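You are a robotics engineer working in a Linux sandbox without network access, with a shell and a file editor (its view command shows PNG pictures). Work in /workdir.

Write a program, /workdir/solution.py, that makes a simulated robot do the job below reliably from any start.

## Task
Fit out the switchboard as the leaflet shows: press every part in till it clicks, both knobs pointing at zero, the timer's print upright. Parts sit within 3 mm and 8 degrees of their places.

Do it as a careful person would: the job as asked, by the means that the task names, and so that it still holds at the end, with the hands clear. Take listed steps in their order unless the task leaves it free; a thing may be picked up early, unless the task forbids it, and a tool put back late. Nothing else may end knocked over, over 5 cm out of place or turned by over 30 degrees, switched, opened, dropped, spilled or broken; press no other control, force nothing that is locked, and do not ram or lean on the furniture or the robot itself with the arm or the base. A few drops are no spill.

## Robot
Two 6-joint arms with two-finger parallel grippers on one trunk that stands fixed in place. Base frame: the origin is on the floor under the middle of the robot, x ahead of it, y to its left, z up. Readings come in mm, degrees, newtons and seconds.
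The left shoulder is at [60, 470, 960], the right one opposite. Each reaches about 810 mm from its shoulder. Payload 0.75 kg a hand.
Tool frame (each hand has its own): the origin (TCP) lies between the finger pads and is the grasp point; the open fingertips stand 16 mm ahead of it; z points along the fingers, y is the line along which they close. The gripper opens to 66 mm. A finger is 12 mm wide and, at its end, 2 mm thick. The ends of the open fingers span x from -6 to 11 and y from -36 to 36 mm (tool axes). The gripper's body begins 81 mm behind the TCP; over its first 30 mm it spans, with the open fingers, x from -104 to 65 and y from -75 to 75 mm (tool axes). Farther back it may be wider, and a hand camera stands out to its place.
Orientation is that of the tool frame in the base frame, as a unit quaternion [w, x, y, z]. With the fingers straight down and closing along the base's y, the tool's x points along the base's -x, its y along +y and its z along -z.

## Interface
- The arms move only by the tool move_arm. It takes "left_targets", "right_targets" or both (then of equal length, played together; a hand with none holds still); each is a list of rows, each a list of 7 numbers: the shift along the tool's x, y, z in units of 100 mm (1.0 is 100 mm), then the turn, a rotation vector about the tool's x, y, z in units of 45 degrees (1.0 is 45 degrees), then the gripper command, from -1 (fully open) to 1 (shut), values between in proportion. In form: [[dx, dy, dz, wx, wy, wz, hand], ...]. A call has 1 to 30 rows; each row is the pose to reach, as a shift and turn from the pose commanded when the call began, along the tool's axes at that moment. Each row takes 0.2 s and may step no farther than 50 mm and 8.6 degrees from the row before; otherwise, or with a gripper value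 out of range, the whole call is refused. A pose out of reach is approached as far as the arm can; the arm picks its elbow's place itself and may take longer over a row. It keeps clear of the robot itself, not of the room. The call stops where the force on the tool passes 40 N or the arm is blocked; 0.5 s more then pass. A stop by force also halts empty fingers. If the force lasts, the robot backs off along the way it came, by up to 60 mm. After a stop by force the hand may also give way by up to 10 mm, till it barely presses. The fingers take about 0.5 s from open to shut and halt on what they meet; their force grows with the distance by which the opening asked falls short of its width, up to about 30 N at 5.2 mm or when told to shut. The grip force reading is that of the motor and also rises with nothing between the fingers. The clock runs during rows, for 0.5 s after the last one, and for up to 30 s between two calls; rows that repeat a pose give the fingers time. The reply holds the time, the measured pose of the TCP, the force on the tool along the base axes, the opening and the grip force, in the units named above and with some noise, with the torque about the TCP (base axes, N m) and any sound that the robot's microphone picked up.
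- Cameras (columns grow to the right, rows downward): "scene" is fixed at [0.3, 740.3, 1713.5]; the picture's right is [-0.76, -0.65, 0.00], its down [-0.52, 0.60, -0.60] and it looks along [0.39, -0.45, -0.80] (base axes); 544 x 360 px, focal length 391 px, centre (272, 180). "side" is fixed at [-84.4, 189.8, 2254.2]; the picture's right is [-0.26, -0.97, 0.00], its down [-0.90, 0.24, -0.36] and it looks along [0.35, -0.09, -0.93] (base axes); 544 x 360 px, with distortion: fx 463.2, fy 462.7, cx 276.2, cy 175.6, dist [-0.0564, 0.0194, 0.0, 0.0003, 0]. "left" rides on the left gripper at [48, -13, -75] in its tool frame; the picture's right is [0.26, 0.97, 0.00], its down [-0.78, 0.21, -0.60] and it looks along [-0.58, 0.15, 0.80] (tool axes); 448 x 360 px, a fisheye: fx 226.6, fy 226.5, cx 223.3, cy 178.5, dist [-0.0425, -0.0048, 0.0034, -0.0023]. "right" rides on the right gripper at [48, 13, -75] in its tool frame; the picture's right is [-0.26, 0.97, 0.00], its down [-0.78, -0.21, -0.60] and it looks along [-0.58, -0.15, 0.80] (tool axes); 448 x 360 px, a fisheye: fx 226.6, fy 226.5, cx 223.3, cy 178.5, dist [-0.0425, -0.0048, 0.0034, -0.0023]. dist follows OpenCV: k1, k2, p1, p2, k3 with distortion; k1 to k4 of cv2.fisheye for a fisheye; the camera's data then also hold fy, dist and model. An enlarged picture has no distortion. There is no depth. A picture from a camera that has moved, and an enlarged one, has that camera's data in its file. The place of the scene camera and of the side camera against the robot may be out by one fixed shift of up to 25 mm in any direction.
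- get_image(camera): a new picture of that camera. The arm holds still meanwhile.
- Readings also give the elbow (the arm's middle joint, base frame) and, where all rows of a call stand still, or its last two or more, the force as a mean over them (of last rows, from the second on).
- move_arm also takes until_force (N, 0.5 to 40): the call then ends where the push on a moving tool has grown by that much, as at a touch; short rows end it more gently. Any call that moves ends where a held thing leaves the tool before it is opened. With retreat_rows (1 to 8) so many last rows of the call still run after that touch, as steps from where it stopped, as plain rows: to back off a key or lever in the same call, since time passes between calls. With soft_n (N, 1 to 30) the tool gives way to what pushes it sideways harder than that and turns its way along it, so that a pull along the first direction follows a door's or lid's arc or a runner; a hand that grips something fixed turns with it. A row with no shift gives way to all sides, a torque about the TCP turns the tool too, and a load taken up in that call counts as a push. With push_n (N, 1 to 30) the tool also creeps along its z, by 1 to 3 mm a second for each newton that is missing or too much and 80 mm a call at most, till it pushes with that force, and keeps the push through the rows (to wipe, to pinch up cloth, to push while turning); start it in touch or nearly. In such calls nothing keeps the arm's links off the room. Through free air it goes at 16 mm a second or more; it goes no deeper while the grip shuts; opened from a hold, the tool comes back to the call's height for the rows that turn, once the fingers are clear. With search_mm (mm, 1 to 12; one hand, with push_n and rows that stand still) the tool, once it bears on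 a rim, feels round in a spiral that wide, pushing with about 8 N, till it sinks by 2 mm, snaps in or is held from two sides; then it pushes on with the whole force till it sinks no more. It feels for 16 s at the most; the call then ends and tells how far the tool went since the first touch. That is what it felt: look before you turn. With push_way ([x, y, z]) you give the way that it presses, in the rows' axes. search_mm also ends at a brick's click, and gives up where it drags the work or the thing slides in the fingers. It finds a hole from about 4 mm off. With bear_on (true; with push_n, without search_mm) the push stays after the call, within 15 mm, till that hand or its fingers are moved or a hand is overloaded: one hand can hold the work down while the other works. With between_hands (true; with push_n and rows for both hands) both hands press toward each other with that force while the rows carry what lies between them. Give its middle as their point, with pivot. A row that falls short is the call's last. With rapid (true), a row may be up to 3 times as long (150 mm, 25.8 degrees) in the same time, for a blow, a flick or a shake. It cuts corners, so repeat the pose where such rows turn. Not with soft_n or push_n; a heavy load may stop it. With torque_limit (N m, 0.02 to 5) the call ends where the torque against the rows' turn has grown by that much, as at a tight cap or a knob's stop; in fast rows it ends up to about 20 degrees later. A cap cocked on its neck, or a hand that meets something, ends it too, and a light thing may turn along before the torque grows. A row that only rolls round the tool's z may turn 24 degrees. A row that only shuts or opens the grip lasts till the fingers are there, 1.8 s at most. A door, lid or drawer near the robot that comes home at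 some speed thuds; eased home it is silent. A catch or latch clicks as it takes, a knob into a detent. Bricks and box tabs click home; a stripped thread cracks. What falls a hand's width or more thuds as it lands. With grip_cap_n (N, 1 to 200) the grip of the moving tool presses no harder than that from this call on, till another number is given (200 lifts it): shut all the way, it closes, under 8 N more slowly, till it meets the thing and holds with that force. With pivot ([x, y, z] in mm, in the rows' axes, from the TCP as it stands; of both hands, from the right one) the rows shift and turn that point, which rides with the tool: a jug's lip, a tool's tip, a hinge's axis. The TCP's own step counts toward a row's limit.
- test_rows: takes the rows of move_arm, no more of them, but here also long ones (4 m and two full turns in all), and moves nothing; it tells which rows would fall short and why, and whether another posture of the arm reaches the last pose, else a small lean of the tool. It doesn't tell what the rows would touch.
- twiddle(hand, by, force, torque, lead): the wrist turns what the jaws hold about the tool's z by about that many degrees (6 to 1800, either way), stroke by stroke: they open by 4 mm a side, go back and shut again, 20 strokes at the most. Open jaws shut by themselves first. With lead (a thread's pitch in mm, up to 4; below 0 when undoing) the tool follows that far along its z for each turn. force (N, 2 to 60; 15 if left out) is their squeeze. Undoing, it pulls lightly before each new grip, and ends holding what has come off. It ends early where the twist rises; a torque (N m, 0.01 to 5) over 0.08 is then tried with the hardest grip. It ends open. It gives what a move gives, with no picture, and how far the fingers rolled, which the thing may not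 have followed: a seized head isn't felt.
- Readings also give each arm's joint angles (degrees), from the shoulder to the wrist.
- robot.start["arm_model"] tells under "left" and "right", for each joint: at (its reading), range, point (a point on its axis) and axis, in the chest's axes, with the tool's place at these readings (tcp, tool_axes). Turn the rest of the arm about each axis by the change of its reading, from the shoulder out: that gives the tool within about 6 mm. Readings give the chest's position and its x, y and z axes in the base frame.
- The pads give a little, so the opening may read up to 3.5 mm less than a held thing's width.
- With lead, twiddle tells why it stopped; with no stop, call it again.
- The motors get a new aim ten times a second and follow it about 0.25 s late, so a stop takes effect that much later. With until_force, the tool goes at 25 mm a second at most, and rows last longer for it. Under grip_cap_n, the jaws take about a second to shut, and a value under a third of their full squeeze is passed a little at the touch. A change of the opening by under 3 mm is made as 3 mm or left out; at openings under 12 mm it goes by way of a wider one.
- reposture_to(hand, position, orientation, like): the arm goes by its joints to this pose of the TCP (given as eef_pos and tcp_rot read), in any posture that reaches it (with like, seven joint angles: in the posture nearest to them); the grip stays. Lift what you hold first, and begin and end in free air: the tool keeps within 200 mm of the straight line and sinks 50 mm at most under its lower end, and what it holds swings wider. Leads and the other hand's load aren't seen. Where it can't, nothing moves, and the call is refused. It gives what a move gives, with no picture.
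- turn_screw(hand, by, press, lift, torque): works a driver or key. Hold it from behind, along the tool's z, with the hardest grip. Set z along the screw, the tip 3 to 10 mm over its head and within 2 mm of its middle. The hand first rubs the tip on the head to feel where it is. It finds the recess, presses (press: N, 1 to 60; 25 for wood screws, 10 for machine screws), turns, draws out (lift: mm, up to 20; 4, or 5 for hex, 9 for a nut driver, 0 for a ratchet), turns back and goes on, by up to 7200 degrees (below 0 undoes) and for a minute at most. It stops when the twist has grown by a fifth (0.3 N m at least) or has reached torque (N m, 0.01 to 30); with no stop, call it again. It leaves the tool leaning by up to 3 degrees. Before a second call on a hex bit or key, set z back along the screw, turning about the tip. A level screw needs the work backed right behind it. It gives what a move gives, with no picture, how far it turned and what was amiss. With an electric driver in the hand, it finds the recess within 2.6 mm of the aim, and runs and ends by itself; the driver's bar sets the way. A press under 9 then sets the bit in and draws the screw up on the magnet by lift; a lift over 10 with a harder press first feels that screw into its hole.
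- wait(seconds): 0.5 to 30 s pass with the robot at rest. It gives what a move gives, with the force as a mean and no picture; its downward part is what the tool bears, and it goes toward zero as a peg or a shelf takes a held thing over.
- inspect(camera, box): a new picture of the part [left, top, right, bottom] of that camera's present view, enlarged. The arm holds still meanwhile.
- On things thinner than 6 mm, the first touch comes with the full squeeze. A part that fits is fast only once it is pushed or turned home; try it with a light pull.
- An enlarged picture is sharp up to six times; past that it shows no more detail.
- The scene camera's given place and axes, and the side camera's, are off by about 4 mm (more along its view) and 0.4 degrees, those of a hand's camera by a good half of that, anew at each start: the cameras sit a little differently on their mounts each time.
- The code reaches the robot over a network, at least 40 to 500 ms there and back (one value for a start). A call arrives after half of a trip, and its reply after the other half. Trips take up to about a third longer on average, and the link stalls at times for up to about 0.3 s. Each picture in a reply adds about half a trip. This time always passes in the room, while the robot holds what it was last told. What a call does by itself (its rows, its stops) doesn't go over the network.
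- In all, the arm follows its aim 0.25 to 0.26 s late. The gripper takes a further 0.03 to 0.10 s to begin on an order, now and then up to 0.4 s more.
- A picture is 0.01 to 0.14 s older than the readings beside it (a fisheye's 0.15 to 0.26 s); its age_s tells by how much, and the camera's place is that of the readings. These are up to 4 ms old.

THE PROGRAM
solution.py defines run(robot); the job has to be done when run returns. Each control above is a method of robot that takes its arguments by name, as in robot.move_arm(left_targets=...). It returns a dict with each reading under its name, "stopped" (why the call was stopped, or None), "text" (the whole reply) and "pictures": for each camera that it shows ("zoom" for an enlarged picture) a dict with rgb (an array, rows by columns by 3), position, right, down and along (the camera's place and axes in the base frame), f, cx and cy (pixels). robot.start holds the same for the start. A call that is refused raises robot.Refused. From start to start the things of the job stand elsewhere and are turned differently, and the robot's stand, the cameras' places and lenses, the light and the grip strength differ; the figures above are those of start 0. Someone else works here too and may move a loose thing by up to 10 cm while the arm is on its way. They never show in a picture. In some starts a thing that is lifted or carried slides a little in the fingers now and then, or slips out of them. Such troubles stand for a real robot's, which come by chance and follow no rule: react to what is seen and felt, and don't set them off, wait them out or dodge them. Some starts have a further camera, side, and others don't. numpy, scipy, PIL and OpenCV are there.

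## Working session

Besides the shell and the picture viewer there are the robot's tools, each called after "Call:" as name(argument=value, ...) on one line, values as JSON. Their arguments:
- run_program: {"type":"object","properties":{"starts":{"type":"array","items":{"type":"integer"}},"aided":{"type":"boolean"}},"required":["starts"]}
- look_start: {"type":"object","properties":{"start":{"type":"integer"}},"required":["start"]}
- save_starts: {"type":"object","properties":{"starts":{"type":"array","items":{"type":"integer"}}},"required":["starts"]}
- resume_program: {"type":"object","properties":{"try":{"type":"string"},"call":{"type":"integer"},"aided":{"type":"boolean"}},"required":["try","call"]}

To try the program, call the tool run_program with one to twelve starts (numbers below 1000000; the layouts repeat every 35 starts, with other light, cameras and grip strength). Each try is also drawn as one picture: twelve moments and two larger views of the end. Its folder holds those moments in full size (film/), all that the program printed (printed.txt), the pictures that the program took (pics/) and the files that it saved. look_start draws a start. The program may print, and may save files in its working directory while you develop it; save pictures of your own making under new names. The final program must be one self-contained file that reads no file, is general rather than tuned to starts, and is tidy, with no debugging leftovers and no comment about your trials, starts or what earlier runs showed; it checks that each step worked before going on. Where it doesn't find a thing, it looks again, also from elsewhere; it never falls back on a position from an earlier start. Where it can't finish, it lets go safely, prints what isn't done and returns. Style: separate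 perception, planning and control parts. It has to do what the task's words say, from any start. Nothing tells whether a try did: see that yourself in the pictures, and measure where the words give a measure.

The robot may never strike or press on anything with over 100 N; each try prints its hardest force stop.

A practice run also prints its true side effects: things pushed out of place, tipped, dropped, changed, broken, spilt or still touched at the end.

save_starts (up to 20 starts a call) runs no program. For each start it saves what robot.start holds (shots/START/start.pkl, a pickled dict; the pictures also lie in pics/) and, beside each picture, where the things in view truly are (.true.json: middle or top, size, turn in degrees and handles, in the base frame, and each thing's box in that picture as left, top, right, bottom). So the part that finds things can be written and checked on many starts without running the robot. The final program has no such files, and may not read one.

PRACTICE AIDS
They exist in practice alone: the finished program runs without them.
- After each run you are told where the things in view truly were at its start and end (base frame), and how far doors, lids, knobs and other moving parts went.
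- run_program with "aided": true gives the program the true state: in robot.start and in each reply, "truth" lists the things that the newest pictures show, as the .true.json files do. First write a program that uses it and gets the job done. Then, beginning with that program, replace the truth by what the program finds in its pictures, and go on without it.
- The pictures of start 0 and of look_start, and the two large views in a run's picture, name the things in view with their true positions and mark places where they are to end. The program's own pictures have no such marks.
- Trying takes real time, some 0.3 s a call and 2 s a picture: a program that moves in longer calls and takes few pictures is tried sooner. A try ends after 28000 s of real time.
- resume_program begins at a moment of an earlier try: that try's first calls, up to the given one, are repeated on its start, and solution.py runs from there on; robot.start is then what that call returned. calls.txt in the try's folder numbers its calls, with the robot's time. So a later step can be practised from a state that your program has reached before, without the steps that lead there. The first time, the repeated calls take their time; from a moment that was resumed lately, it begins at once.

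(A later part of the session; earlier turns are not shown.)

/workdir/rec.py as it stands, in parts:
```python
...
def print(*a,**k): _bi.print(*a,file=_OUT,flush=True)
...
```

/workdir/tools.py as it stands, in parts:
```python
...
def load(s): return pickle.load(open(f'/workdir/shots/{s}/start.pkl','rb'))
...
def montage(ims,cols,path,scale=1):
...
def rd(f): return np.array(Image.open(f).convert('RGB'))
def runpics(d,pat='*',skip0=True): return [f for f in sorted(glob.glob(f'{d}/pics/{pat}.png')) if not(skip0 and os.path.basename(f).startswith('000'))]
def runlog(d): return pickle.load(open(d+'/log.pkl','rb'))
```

```bash
cd /workdir && ls runs | tail -30; ls v | head -50; ls runs/$(ls runs | tail -1); cat dev.py tools.py t20.py t22.py; cat shots/0/pics/*scene*.true.json | head -c 5000
```

```text
006_start8
007_start3
007_start8
008_start8
009_start8
010_start3
010_start8
011_start25
011_start8
012_start27
013_start27
014_start27
015_start27
015_start4
016_start24
016_start27
017_start0
017_start14
018_start10
018_start12
018_start13
018_start15
018_start16
018_start2
018_start23
018_start26
018_start28
018_start31
018_start32
018_start7
a.png
all_scene.png
b.png
c.png
s0.png
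D.pkl
calls.txt
film
film.png
log.pkl
out.txt
pics
printed.txt
solution.py
import sys; sys.path.insert(0,'/workdir')
from tools import *
np.set_printoptions(precision=2,suppress=True,linewidth=200)
for f in ('a_geom','b_shape','c_view','d_models','e_find','f_kin','g_plan'): exec(open(f'/workdir/src/{f}.py').read())
def draw(view,shape,seen_at,im=None,s=2,covered=None,col=None):
    if im is None: im=cv2.resize((255*(view.rgb/255)**.7).astype(np.uint8),None,fx=s,fy=s,interpolation=cv2.INTER_CUBIC)
    m=EdgeMatch(view,shape,seen_at,3,covered)
    if m.count:
        near=(m.strength*np.exp(-.5*m.offset**2)).max(1)
        for uv,n in zip(m.uv,near):
            cv2.circle(im,tuple(np.round(((uv+.5)*s-.5)*16).astype(int)),16,col or ((0,255,0) if n>.4 else (255,0,0)),-1,cv2.LINE_AA,4)
    return im
from probe_lib import qR
from scipy.spatial import ConvexHull
def finger_cover(cam_in_tool,opening,grow=3):
    hulls=[]
    for s in(-1,1):
        V=[(x,s*(opening/2+y),z) for z,xs,ys in ((16,(-2.5,7.5),(0,1.5)),(-39,(-17.5,22.5),(3,25)),(-56,(-24,33),(4,27)),(-85,(-24,33),(4,27))) for x in xs for y in ys]
        hulls.append(ConvexHull(V).equations)
    eye=cam_in_tool[:3,3]
    def cov(P):
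        ray=apply(cam_in_tool,P)-eye; out=(apply(cam_in_tool,P)[:,2]<-70)
        for E in hulls:
            d=ray@E[:,:3].T; t=-(E[:,:3]@eye+E[:,3]-grow)/np.where(abs(d)<1e-9,1e-9,d)
            near=np.where(d<0,t,-1).max(1); far=np.where(d>0,t,9).min(1)
            out|=(near<far)&(near<1)&(far>0)
        return out
    return cov
def tool(r,h): return pose(r[h+'_eef_pos'],qR(r[h+'_tcp_rot']))
class Frozen(Shape):
    counts=None; k=0
    def _n(s,n):
        if Frozen.counts is None: return n
        if Frozen.k>=len(Frozen.counts): Frozen.counts.append(n)
        Frozen.k+=1; return Frozen.counts[Frozen.k-1]
    def _along(s,half):
        n=s._n(len(Shape._along(s,half))); return ((np.arange(n)+.5)/n*2-1)[:,None]*half
    def _round(s,r):
        n=s._n(len(Shape._round(s,r))); a=(np.arange(n)+.5)/n*2*np.pi; return np.c_[np.cos(a),np.sin(a),0*a]
    def outline(s,eye):
        Frozen.k=s.k0; return Shape.outline(s,eye)
    def __init__(s,*a,**k):
        Frozen.k=0; Shape.__init__(s,*a,**k); s.k0=Frozen.k
def bundle(make,P,free,groups,reach=3,iters=4,slack=(20,20,20,5,5,5),psig=3.):
    """groups: list of dict(T=pose, sights=[(view,cam,covered)])"""
    P=dict(P)
    for it in range(iters):
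        Frozen.counts=[]; S=make(P); S.outline(np.array([0,0,500.]))
        Sd=[make({**P,k:P[k]+.02}) for k in free]
        n=len(free); H=np.eye(n)/psig**2; g=np.zeros(n); back=[]; sup=[]
        for G in groups:
            G['T'],s,_=fit_shape(G['sights'],S,G['T'],G.get('slack',slack),reaches=(reach,2)); G['s']=s
            if s<G.get('min',.4): continue
            sup.append(s)
            A=np.zeros((6+n,6+n)); A[:6,:6]=np.diag(1/np.array(G.get('slack',slack),float)**2); b=np.zeros(6+n)
            for v,cam,cov in G['sights']:
                m=EdgeMatch(v,S,inverse(cam)@G['T'],reach+1,cov)
                if not m.count: continue
                eye=inverse(m.seen_at)[:3,3]
                J=np.c_[m.slope,np.stack([((m._pixels(s_.outline(eye)[0][m.index])-m.uv)*m.normal).sum(1)/.02 for s_ in Sd],1)]
                J=np.where(abs(J)>60,0,J)
                o,w=m.pull(np.zeros(6),reach/2.5)
                A+=(J.T*w)@J; b+=(J.T*w)@o
            K=A[6:,:6]@np.linalg.inv(A[:6,:6]); H+=A[6:,6:]-K@A[:6,6:]; g+=b[6:]-K@b[:6]
        d=np.linalg.solve(H,g)
        for k,x in zip(free,d): P[k]=P[k]+1.3*float(x)
        print(it,len(sup),'/',len(groups),'support %.3f'%np.mean(sup),'max step %.2f'%abs(d).max(),flush=True)
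    Frozen.counts=None
    return P,dict(zip(free,np.sqrt(np.diag(np.linalg.inv(H)))))
def fmt(P): return ' '.join(f'{k}={v:.2f}' for k,v in P.items())
import pickle, json, numpy as np, cv2, glob, os
from PIL import Image
def load(s): return pickle.load(open(f'/workdir/shots/{s}/start.pkl','rb'))
def truth(s):
    out={}
    for f in glob.glob(f'/workdir/shots/{s}/pics/*.true.json'):
        for t in json.load(open(f))['things']:
            out[(t['name'],tuple(t.get('centre',t.get('top',[]))))]=t
    return list(out.values())
def montage(ims,cols,path,scale=1):
    h=max(i.shape[0] for i in ims); w=max(i.shape[1] for i in ims)
    rows=(len(ims)+cols-1)//cols
    M=np.zeros((rows*h,cols*w,3),np.uint8)
    for k,i in enumerate(ims):
        if i.ndim==2: i=np.dstack([i]*3)
        M[k//cols*h:k//cols*h+i.shape[0],k%cols*w:k%cols*w+i.shape[1]]=i
    if scale!=1: M=cv2.resize(M,None,fx=scale,fy=scale,interpolation=cv2.INTER_CUBIC if scale>1 else cv2.INTER_AREA)
    Image.fromarray(M).save(path)
def lastrun(k=1): return sorted(glob.glob('/workdir/runs/*'),key=lambda x:int(os.path.basename(x).split('_')[0]))[-k]
def rd(f): return np.array(Image.open(f).convert('RGB'))
def runpics(d,pat='*',skip0=True): return [f for f in sorted(glob.glob(f'{d}/pics/{pat}.png')) if not(skip0 and os.path.basename(f).startswith('000'))]
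def runlog(d): return pickle.load(open(d+'/log.pkl','rb'))
from dev import *
def survey_sets():
    out={}
    for d in sorted(glob.glob('runs/01[78]_start*')): out[int(d.split('start')[1])]=pickle.load(open(d+'/D.pkl','rb'))
    return out
exec(open('src/f_kin.py').read())
def sight(d): return View(d['pic']),d['cam'],finger_cover(d['mount'],d['opening'])
if __name__=='__main__':
  ims=[]
  for s,D in survey_sets().items():
    B=D[-1]['B']; acc=None
    for d in D:
        if d['tag'] in('first',) or d['tag'].startswith('zoom'): continue
        v,cam,cov=sight(d); F=shift(B[0,3]+100,B[1,3],740)
        c,ok=plan_view(v,cam,F,(360,600),3,cov)
        x,y=np.meshgrid(np.arange(-360,361,3)+F[0,3],np.arange(-600,601,3)+F[1,3],indexing='ij')
        w=ok/np.hypot(np.hypot(x-cam[0,3],y-cam[1,3]),200)
        if acc is None: acc=c*0; W=w*0
        acc[w>W]=c[w>W]; W=np.maximum(W,w)
    im=np.ascontiguousarray((255*acc**.8).astype(np.uint8)[::-1,::-1]); cv2.putText(im,'%d %d %d'%(s,*B[:2,3]),(5,20),0,.6,(255,0,0),2); ims.append(im)
    for x in(-200,300): cv2.line(im,(0,(460-x)//3),(400,(460-x)//3),(255,255,0),1)
    for y in(-450,450): cv2.line(im,((600-y)//3,0),((600-y)//3,300),(255,255,0),1)
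  montage(ims,4,'v/a.png')
from dev import *
import time
from t12 import layout,true_pose,kind_of
import t12
for n in ('KINDS','TIMER'): setattr(t12,n,globals()[n])
class FA:
    def __init__(s,side,st): s.linkage=Linkage(st['arm_model'][side],np.array([0,0,st['chest position'][2]]))
    def joints_for(s,t): return s.linkage.solve(t)
    def tool_at(s,q): return s.linkage.forward(q)
class FC:
    def __init__(s,B): s.B=B
    def board(s): return s.B
def world(s):
    B,L,parts=layout(s); B=shift(5,-5,0)@B
    for d in glob.glob(f'runs/01[78]_start{s}'):
        l=[t for x in pickle.load(open(d+'/D.pkl','rb')) for t in x['truth'] if 'leaf' in t['name']]
        if l: L=shift(*l[0]['centre'][:2],740)@turn('z',l[0]['yaw']+90)@shift(-96,0,0)@turn('y',27)
    b=Bench(FC(B)); b.leaflet=L; b.parts=[Part(k,T) for k,T in parts]
    st=load(s); return b,Planner({d:FA(d,st) for d in SIDES},b)
if __name__=='__main__':
  print({k.name:len(grasps_of(k)) for k in KINDS})
  for s in range(int(sys.argv[1]),35,2):
    b,P=world(s); out=[]; t0=time.time()
    for kind,seat in SEATS:
        ps=[p for p in b.parts if p.kind is kind and p.seat is None]
        ms=[m for m in (P.plan(p,seat,Terrain(b.solids(p))) for p in ps) if m]
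        if ms:
            m=min(ms,key=lambda m:m.cost); p=m.part; out.append('%4.1f%s%d%s'%(m.cost,m.side[0],m.stops,'t' if m.twist else 'z' if abs(m.grasp.tool[2,1])>.5 else ' '))
        else: p=ps[0]; out.append('NOPICK ' if not np.isfinite(P.take_costs(p,Terrain(b.solids(p)))[0]).any() else 'NOWAY  ')
        p.at=b.board@seat; p.seat=seat
    print('%2d'%s,*out,'%.0fs'%(time.time()-t0),flush=True)
{"time_s": 0.0, "things": [{"name": "porcelain fuse", "centre": [412.0, 271.0, 752.0], "size": [24.0, 58.0, 40.0], "yaw": 6.0, "tilt": 90, "foot_top_z": [740.0, 764.0], "box": [262, 201, 281, 221]}, {"name": "porcelain fuse", "centre": [373.0, 173.0, 752.0], "size": [24.0, 58.0, 40.0], "yaw": -12.0, "tilt": 90, "foot_top_z": [740.0, 764.0], "box": [293, 188, 312, 206]}, {"name": "small fuse", "centre": [510.0, 240.0, 750.0], "size": [20.0, 44.0, 40.0], "yaw": -21.0, "tilt": 90, "foot_top_z": [740.0, 760.0], "box": [246, 180, 261, 194]}, {"name": "relay", "centre": [353.0, -15.0, 751.0], "size": [23.0, 30.0, 44.0], "yaw": -115.0, "tilt": 91, "foot_top_z": [739.0, 763.0], "box": [337, 157, 353, 171]}, {"name": "relay", "centre": [662.0, -404.0, 751.0], "size": [23.0, 30.0, 44.0], "yaw": -76.0, "tilt": 91, "foot_top_z": [739.0, 763.0], "box": [330, 62, 341, 73]}, {"name": "timer", "centre": [374.0, -298.0, 762.0], "size": [45.0, 45.0, 56.0], "yaw": 88.0, "tilt": 90, "foot_top_z": [740.0, 785.0], "box": [377, 101, 397, 122]}, {"name": "red lamp lens", "centre": [602.0, 345.0, 750.0], "size": [23.0, 23.0, 20.0], "yaw": -178.0, "tilt": 0, "foot_top_z": [740.0, 760.0], "box": [204, 188, 212, 197]}, {"name": "yellow lamp lens", "centre": [546.0, 162.0, 750.0], "size": [23.0, 23.0, 20.0], "yaw": -118.0, "tilt": 0, "foot_top_z": [740.0, 760.0], "box": [258, 162, 266, 170]}, {"name":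 "green lamp lens", "centre": [712.0, 228.0, 750.0], "size": [23.0, 23.0, 20.0], "yaw": -171.0, "tilt": 0, "foot_top_z": [740.0, 760.0], "box": [207, 148, 214, 156]}, {"name": "heat knob", "centre": [518.0, -278.0, 750.0], "size": [28.0, 28.0, 20.0], "yaw": 77.0, "tilt": 0, "foot_top_z": [740.0, 760.0], "box": [344, 96, 352, 104]}, {"name": "heat knob", "centre": [577.0, -296.0, 750.0], "size": [28.0, 28.0, 20.0], "yaw": 0.0, "tilt": 0, "foot_top_z": [740.0, 760.0], "box": [334, 86, 341, 95]}, {"name": "switchboard leaflet", "centre": [738.0, -131.0, 873.0], "size": [420.0, 193.0, 265.0], "yaw": -94.0, "tilt": 0, "foot_top_z": [740.0, 1005.0], "box": [215, 1, 332, 138]}]}
```

View /workdir/start0/pics/000_scene.png

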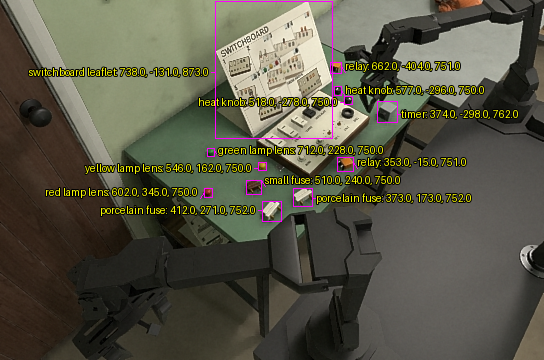

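```bash
cd /workdir && ls runs; for d in runs/001* runs/002*; do echo $d; cat $d/calls.txt | head -40; done; cat runs/016_start27/out.txt | tail -80
```

```text
002_start1
004_start4
005_start4
006_start25
006_start3
006_start8
007_start3
007_start8
008_start8
009_start8
010_start3
010_start8
011_start25
011_start8
012_start27
013_start27
014_start27
015_start27
015_start4
016_start24
016_start27
017_start0
017_start14
018_start10
018_start12
018_start13
018_start15
018_start16
018_start2
018_start23
018_start26
018_start28
018_start31
018_start32
018_start7
runs/001*
runs/002_start1
===== porcelain fuse left 2.3 tool z [-0.    0.77 -0.64] x [-0.    0.64  0.77]
see 0.9 [-2.37 -3.36 -5.74 -0.03 -0.28 -0.12] z 3.4
at pick [1.15 3.89 0.27] [0.51 0.39 0.17] [-1.04  0.03  1.16] [-0.84 -0.26  0.16]
held 57.2 0.8 [ 0.06  0.39 -0.42 -0.14 -0.31 -0.45]
peck slid [-0.11 -0.02 -0.12 -0.29  0.28  0.23] 0.70 0.53
     [ 0.  -0.6  2.4] [ 0.4 -1.3  0.4] [-1.2 -0.5  0.6] [-0.  -1.4  0.7] [ 0.8 -0.  -0.9] [ 2.5 -1.8  0.8] [-1.  -0.6  0.6] F [-9.1  3.6  1.2]
rub slid [ 0.09 -0.12  0.12 -0.2  -0.28 -0.04] 0.73 0.68
     [0.7 0.5 3.3] [-0.1  0.8 -2.1] [ 0.2  1.  -3.3] F [-2.9  2.   5.1]
search slid [-0.05  0.09 -0.02  0.42  0.17  0.01] 0.69 0.68
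    op 57.2 F [-3.2  2.7  8.5] ['the left tool went since the first touch: [-1.1, 1.3, -1.7]']
     [-1.9 -0.7  0.9] [ 1.8 -2.4 -0.7] F [-3.2  2.7  8.5]
peck slid [ 0.17 -0.63  0.89 -2.35 -1.52 -0.47] 0.74 0.67
     [-0.4 -0.3  2.6] [ 0.3  0.8 -1.6] [ 0.5 -0.4 -1.4] [ 0.4 -0.1 -2.3] F [2.  0.7 4. ]
rub slid [ 0.07  0.    0.04  0.06 -0.2  -0.16] 0.71 0.67
     [ 0.1 -0.2  3. ] [ 0.6 -0.1 -1.9] [ 0.3  0.6 -3.9] F [ 3.2 -1.1  5.2]
search slid [-0.02  0.02 -0.07  0.1  -0.02 -0.05] 0.73 0.67
STOPPED stopped in row 2 (left hand): it sank and bears again, or is held from two sides; the comm
    op 57.2 F [-0.6  1.   3.3] ['the left tool went since the first touch: [0.4, 0.3, -3.7]', 'stopped in row 2 (left hand): it sank and bears again, or is']
     [0.2 0.4 2.8] [ 0.4  0.  -7. ] F [-0.6  1.   3.3]
peck slid [-0.02 -0.01  0.06  0.12  0.15  0.12] 0.73 0.68
     [0.8 0.6 2.9] [ 0.4 -0.1 -2.2] F [-15.    5.8   5.2]
rub slid [-0.09 -0.06  0.03 -0.15  0.27  0.09] 0.72 0.67
     [0.9 0.8 3. ] [ 0.   0.1 -1.3] [ 0.4  0.8 -4.2] F [ 5.1 -0.6  5. ]
search slid [ 0.06  0.47  0.04  2.9  -0.01 -0.2 ] 0.71 0.68
STOPPED stopped in row 2 (left hand): it sank and bears again, or is held from two sides; the comm
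    op 57.2 F [-2.1  0.3  0.5] ['the left tool went since the first touch: [-4.1, 2.4, -7.7]', 'stopped in row 2 (left hand): it sank and bears again, or is']
     [-1.9  0.8  0.8] [ 0.8 -0.7 -6.8] F [-2.1  0.3  0.5]
rub slid [ 0.07 -0.4   0.56 -1.58 -0.77 -0.07] 0.71 0.68
     [-0.3  1.7  0.9] [ 0.6 -0.6 -1.9] [ 0.4  0.5 -3.4] F [-5.7  1.7  6.6]
 push 4 [ 0.5   0.69 -4.63] op 57.2 F [-9.3  4.   9.1] []
 push 8 [ 0.47  0.62 -6.95] op 57.2 F [-1.   0.7  9.3] []
 push 12 [ 0.78  0.45 -8.  ] op 57.2 F [-3.9  2.6 16.4] []
 push 16 [ 0.81  0.39 -9.03] op 57.2 F [-1.7  2.  20. ] []
 push 20 [  1.13   0.8  -10.34] op 57.2 F [-1.8  2.5 25.3] []
 push 24 [  1.23   0.8  -10.34] op 57.2 F [-9.2  5.2 28.9] []
 push 28 [  1.33   0.8  -10.44] op 57.2 F [-4.5  4.2 33.4] []
 push 32 [  1.3    0.77 -10.52] op 57.2 F [-11.9   5.9  36. ] []
end 0.72 [-0.02 -0.7   2.2   0.01 -0.09  0.08]
skip small fuse
===== relay right 2.4 tool z [-0.    0.77 -0.64] x [-0.    0.64  0.77]
see 0.84 [ 8.18  0.79 -3.03 -0.85  0.25  0.19] z -0.8
at pick [-1.12 -2.48  0.43] [ 0.66 -0.26  0.16] [-0.24  0.86  3.73] [-0.94  0.43 -0.55]
held 27.8 0.96 [-0.29 -0.99 -0.7  -0.42  0.31  0.18]
peck slid [ 0.15  0.01 -0.15 -0.08 -0.29 -0.08] 0.91 0.70
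     [-0.1 -0.9  0.2] [-0.1 -0.8 -0.8] [-0.1  1.2 -0.1] [-0.3 -0.1 -0.3] [1.9 0.5 0.2] [-0.1  0.3 -1.1] [-1.   0.9 -0.1] F [5.7 1.9 2.1]
rub slid [ 0.36 -0.54 -0.71 -0.45 -0.51 -0.02] 0.86 0.69
     [-0.3 -0.1  2.9] [-0.4  1.2  0.1] [-0.1  1.3  0.1] [-0.2 -0.3 -1.7] [-0.1  0.  -2.4] F [2.6 1.2 7.9]
search slid [-0.09 -0.01 -0.29 -0.33 -0.04 -0.06] 0.86 0.70
    op 27.8 F [-2.5 -2.5 11.9] ['the right tool went since the first touch: [-0.6, 0.9, -5.3]']
     [-0.2  0.6  2.4] [ 0.1  3.1 -5.9] F [-2.5 -2.5 11.9]
peck slid [ 0.22  2.07  0.    4.42 -0.78  0.18] 0.86 0.70
     [-0.1  0.5  3. ] [-1.3  2.4 -0.6] [-0.7  2.2 -0.4] [-0.3  1.8 -0.7] [ 4.  -0.2 -0.1] [-0.4 -0.  -2.1] [ 2.6 -0.  -0.2] F [-8.1 -4.9  0.7]
rub slid [-0.29 -0.32  0.14 -0.32  0.75 -0.26] 0.89 0.67
     [-0.8 -0.4  0.4] [-0.5  0.9 -0.5] [-0.6  0.5 -2.1] [-0.4  0.4 -2.7] F [-11.2  -5.2   8.6]
search slid [ 0.15 -0.02 -0.13 -0.   -0.23  0.05] 0.92 0.68
    op 27.8 F [11.8  8.7  8.3] ['the right tool went since the first touch: [0.1, 1.8, -1.4]']
     [-0.5 -0.6  1.5] [ 7.4  7.2 -1.1] F [11.8  8.7  8.3]
peck slid [-0.47 -1.56  0.67 -3.49  0.96  0.13] 0.88 0.68
     [ 0.4 -0.9  3. ] [-0.1  0.5 -1.8] [ 2.1  1.  -0.5] [-0.3  1.  -1.1] [-1.  -0.2 -0.6] [-1.   0.5 -1. ] [ 1.2 -0.3 -0.2] F [-12.8  -6.1   2.1]
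rub slid [ 0.12 -0.3  -0.38 -0.24 -0.02  0.11] 0.92 0.70
     [-0.3 -1.4  1.6] [0.  1.3 0.1] [ 0.1  0.8 -2.5] F [7.7 3.2 4.8]
search slid [-0.33 -0.08 -0.28 -0.2   0.65 -0.19] 0.89 0.69
    op 27.8 F [3.7 0.5 8.6] ['the right tool went since the first touch: [0.0, 4.6, -0.9]']
     [ 0.1 -0.1  3.3] [ 7.  10.2 -0.2] F [3.7 0.5 8.6]
rub slid [ 0.13 -1.38  0.52 -3.3  -0.35  0.08] 0.83 0.69
     [ 0.2 -0.1  2.6] [-0.9  0.5 -1.4] [-0.4  0.5 -2.5] F [-1.5 -1.2  8.7]
 push 4 [-0.43  0.55 -2.64] op 27.8 F [-3.3 -1.9  8.2] []
 push 8 [-0.3   0.62 -2.99] op 27.8 F [ 4.6  1.3 11.2] []
 push 12 [-0.17  0.67 -3.99] op 27.8 F [ 2.2  1.6 14.9] []
 push 16 [-0.19  0.88 -4.98] op 27.8 F [-3.4 -2.3 18.7] []
 push 20 [-0.08  0.97 -5.75] op 27.8 F [-2.3 -1.3 23.1] []
 push 24 [-0.29  0.48 -9.44] op 27.8 F [-13.   -4.6  24.1] ['heard: snap']
end 0.78 [ 0.58  0.04  0.22 -0.   -0.51  0.32]cat: 'runs/001*/calls.txt': No such file or directory
cat: runs/002_start1/calls.txt: No such file or directory
```

```bash
cd /workdir && ls runs/002_start1 runs/004_start4 runs/005_start4 runs/004_start4/pics pics | head -120; cat runs/004_start4/calls.txt | head -30; ls runs/016_start27
```

```text
pics:

runs/002_start1:
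pics

runs/004_start4:
calls.txt
film
film.png
pics
printed.txt
solution.py

runs/004_start4/pics:
000_left.json
000_left.png
000_right.json
000_right.png
000_scene.json
000_scene.png
000_side.json
000_side.png
001_zoom.json
001_zoom.png
002_zoom.json
002_zoom.png
003_zoom.json
003_zoom.png
004_zoom.json
004_zoom.png
005_zoom.json
005_zoom.png

runs/005_start4:
calls.txt
film
film.png
log.pkl
pics
printed.txt
solution.py
1 0.2 s inspect
2 0.7 s inspect
3 1.1 s inspect
4 1.6 s inspect
5 2.1 s inspect
D.pkl
calls.txt
d001_hover.png
d002_end.png
d003_hover.png
d004_end.png
film
film.png
log.pkl
out.txt
pics
printed.txt
solution.py
```

```bash
cd /workdir && python3 -c "
from tools import *
ims=[rd(f) for f in runpics('runs/004_start4','*zoom')]+[rd(f) for f in runpics('runs/002_start1','*zoom')]
print([i.shape for i in ims])
montage(ims[:6],3,'v/a.png')
"; ls runs/002_start1/pics
```

```text
[(360, 544, 3), (360, 544, 3), (360, 544, 3), (360, 544, 3), (360, 544, 3)]
000_left.json
000_left.png
000_right.json
000_right.png
000_scene.json
000_scene.png
000_side.json
000_side.png
```

View /workdir/v/a.png

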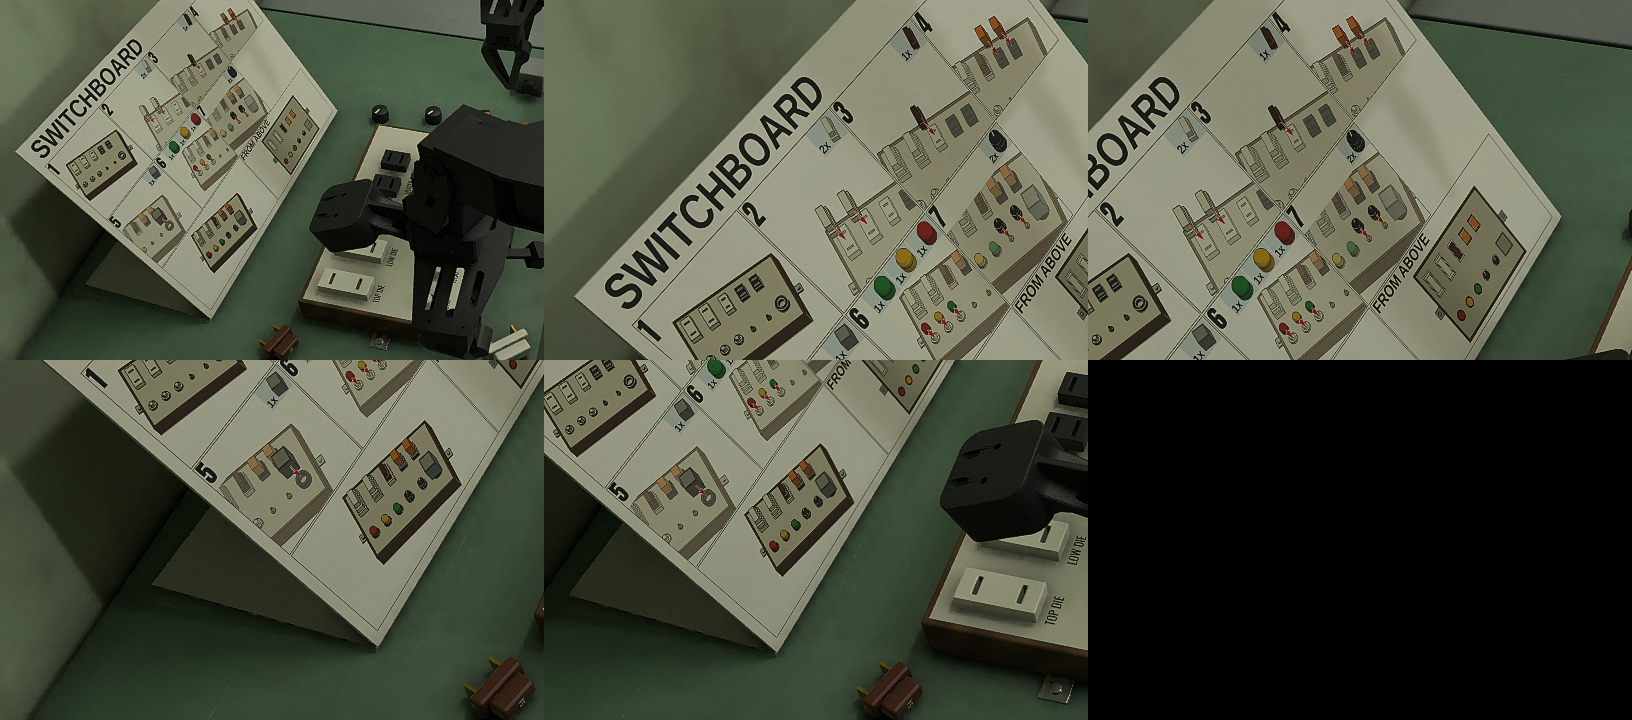

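```bash
cd /workdir && python3 -c "
from tools import *
st,log=runlog('runs/016_start27')
for n,t,k,r,_ in log:
    if isinstance(r,dict) and 'heard' in r['text']: print(r.keys()); print(r['text']); break
import collections
c=collections.Counter()
for d in glob.glob('runs/*/log.pkl'):
    try: st,log=pickle.load(open(d,'rb'))
    except Exception as e: continue
    for x in log:
        r=x[3] if len(x)>3 else None
        if isinstance(r,dict):
            for l in r['text'].split('\n'):
                if l.startswith('heard'): c[l]+=1
            if r.get('stopped'): c[r['stopped'][8:200]]+=1
for k,v in c.most_common(30): print(v,k)
"; cat t26.py; cat t12.py | head -40
```

```text
dict_keys(['stopped', 'text', 'time_s', 'left_eef_pos', 'left_tcp_rot', 'left_contact_force', 'left_mean force', 'left_torque', 'left_opening', 'left_grip_force', 'left_joint angles', 'left_elbow', 'right_eef_pos', 'right_tcp_rot', 'right_contact_force', 'right_mean force', 'right_torque', 'right_opening', 'right_grip_force', 'right_joint angles', 'right_elbow', "right joints allow a turn about the tool's z of", 'chest position', 'chest axes', 'heard', 'truth', 'pictures'])
time_s: 556.9
left_eef_pos: [249.4, 648.8, 1016.3]
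left_tcp_rot: [-0.006, -0.343, 0.939, -0.003]
left_contact_force: [-0.9, -0.8, 0.2]
left_mean force: [0.07, -0.01, 0.18]
left_torque: [0.02, 0.02, 0.03]
left_opening: 66.0
left_grip_force: 0.2
left_joint angles: [-43.4, -17.4, 0.0, 116.6, 0.0, 81.6, -3.3]
left_elbow: [36.0, 447.9, 1264.2]
right_eef_pos: [569.4, -59.2, 832.1]
right_tcp_rot: [-0.319, 0.62, 0.62, 0.361]
right_contact_force: [-13.0, -4.6, 24.1]
right_mean force: [-11.5, -4.67, 24.51]
right_torque: [0.14, -0.12, -0.37]
right_opening: 27.8
right_grip_force: 33.3
right_joint angles: [25.9, 57.6, 0.0, 58.4, 67.8, 52.6, 76.7]
right_elbow: [316.0, -345.0, 1071.0]
right joints allow a turn about the tool's z of: [90.0, -250.0]
chest position: [-0.1, -0.1, 960.2]
chest axes: [[1.0, 0.0, 0.0004], [0.0, 1.0, 0.0], [-0.0004, 0.0, 1.0]]
heard: snap
6 heard: snap
2 in row 2 (left hand): it sank and bears again, or is held from two sides; the commanded pose is now the measured one
1 in row 2 (left hand): the force on the tool passed its limit at 48 N (the readings are from after the stop); the commanded pose is now the measured one
1 in row 2 (right hand): the force on the tool passed its limit at 49 N (the readings are from after the stop); the commanded pose is now the measured one
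1 in row 7 (left hand): the force on the tool passed its limit at 40 N (the readings are from after the stop); the commanded pose is now the measured one
1 in row 5 (right hand): the force on the tool passed its limit at 40 N (the readings are from after the stop); the commanded pose is now the measured one
1 in row 8 (left hand): the held thing left the tool; the commanded pose is now the measured one
1 in row 3 (left hand): the force on the tool passed its limit at 43 N (the readings are from after the stop); the commanded pose is now the measured one
1 in row 3 (right hand): the force on the tool passed its limit at 46 N (the readings are from after the stop); the commanded pose is now the measured one
1 in row 2 (right hand): it sank and bears again, or is held from two sides; the commanded pose is now the measured one
from t22 import *
cases=[(1,'knob',(185,-158)),(7,'yellow',(143,167)),(8,'yellow',(144,-25)),(13,'red',(153,71)),(15,'porc',(140,207)),(18,'porc',(150,152)),(19,'knob',(158,-126)),(20,'relay',(147,62)),(21,'green',(155,12)),(26,'relay',(172,-86)),(27,'relay',(163,-127)),(32,'relay',(132,-80))]
for s,n,rel in cases[int(sys.argv[1])::2]:
    b,P=world(s); p=min([p for p in b.parts if n in p.kind.name],key=lambda p:np.linalg.norm(apply(inverse(b.board),p.middle)[:2]-rel))
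    C=apply(p.at,p.kind.shape.corners); top=C[:,2].max(); out=[]
    for mode in('pinch','top','side'):
        best=(-99,)
        for side in SIDES:
            a=P.arms[side]; g=np.sign(a.linkage.shoulder[1])
            par=np.array(list(itertools.product(range(-110,111,10),range(10,71,5),(0,180) if mode=='pinch' else range(0,360,30))))
            R=turn('z',par[:,0])@turn('y',-par[:,1])@DOWN@turn('z',par[:,2])
            tip=p.middle.copy(); tip[2]={'pinch':top-8,'top':top,'side':740+9}[mode]
            if mode=='side': tip[1]-=g*(np.ptp(C[:,1])/2+8)
            tl=pose(tip)@R@shift(-2.5,0,-16); ok=np.isfinite(posture_cost(a.linkage,a.joints_for(tl),slack=1))
            for T,pp in zip(tl[ok],par[ok]):
                w=np.ptp(C@T[:3,1])+8 if mode=='pinch' else 0
                if w>66: continue
                X=apply(T,gripper_points(round(w),round(w))[0]); d=min(BOARD.distance(apply(inverse(b.board),X)).min(),X[:,2].min()-740+3)
                if d>best[0]: best=(round(float(d),1),side[0],*pp.tolist())
        out.append(f'{mode} {best}')
    print(s,n,rel,*out,flush=True)
from dev import *
import time
Bs=pickle.load(open('boards.pkl','rb'))
class FA:
    def __init__(s,side,st): s.linkage=Linkage(st['arm_model'][side],np.array([0,0,st['chest position'][2]]))
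    def joints_for(s,t): return s.linkage.solve(t)
def kind_of(n): return [k for k in KINDS if k.name in n.replace('lamp ','')][0]
def true_pose(t):
    k=kind_of(t['name'])
    if t['tilt']>45: A=turn('z',t['yaw']+(90 if k is TIMER else 270))@turn('x',-90)
    else: A=turn('z',t['yaw']+90)
    return k,resting(k,*t['centre'][:2],A)
def leaflet_things(T):
    return [(Shape([((0,0,z+12.5),(2,420,25),.1) for z in range(0,297,25)]),T)]
def layout(s):
    t=truth(s); c=[Bs[k] for k in Bs if k[0]==s]
    good=[Bs[k] for k in Bs if k[0]==s and k[1] in('side','scene') and Bs[k][1]>.45]
    b=max(good or c,key=lambda x:x[1])[0]; B=shift(*np.round((b[:2,3]-[5,-3])/50)*50,780)
    l=[x for x in t if 'leaf' in x['name']]
    L=(shift(*l[0]['centre'][:2],740)@turn('z',l[0]['yaw']+90) if l else shift(B[0,3]+290,B[1,3],740))@shift(-96,0,0)@turn('y',27)
    return B,L,[true_pose(x) for x in t if 'leaf' not in x['name']]
if __name__=='__main__':
  for s in range(35):
    st=load(s); P=Planner({d:FA(d,st) for d in SIDES}); B,L,parts=layout(s); out=[]; done=[]; t0=time.time()
    for kind,seat in SEATS:
        p=[p for p in parts if p[0] is kind][0]; parts=[x for x in parts if x is not p]
        terr=Terrain([apply(T,x) for sh,T in [(BOARD,B)]+[(k.shape,T) for k,T in parts+done] for x in sh.solids]+leaflet_solids(L))
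        picks=P.options(kind,[p[1]],terr,True)
        goals=[B@seat@turn('z',a) for a in range(0,360,kind.period or 15)]
        puts=P.options(kind,goals,terr,False)
        best={}
        for c,side,g,_ in puts: best.setdefault((side,g),c)
        d=[(c+best[side,g],side) for c,side,g,_ in picks if (side,g) in best]
        out.append('%4.1f%s'%(min(d)[0],min(d)[1][0]) if d else '%2s>%-2s'%(''.join(sorted({x[1][0] for x in picks})),''.join(sorted({x[1][0] for x in puts}))))
        done.append((kind,B@seat))
    print('%2d'%s,np.round(B[:2,3]),*out,'%.1fs'%(time.time()-t0),flush=True)
```

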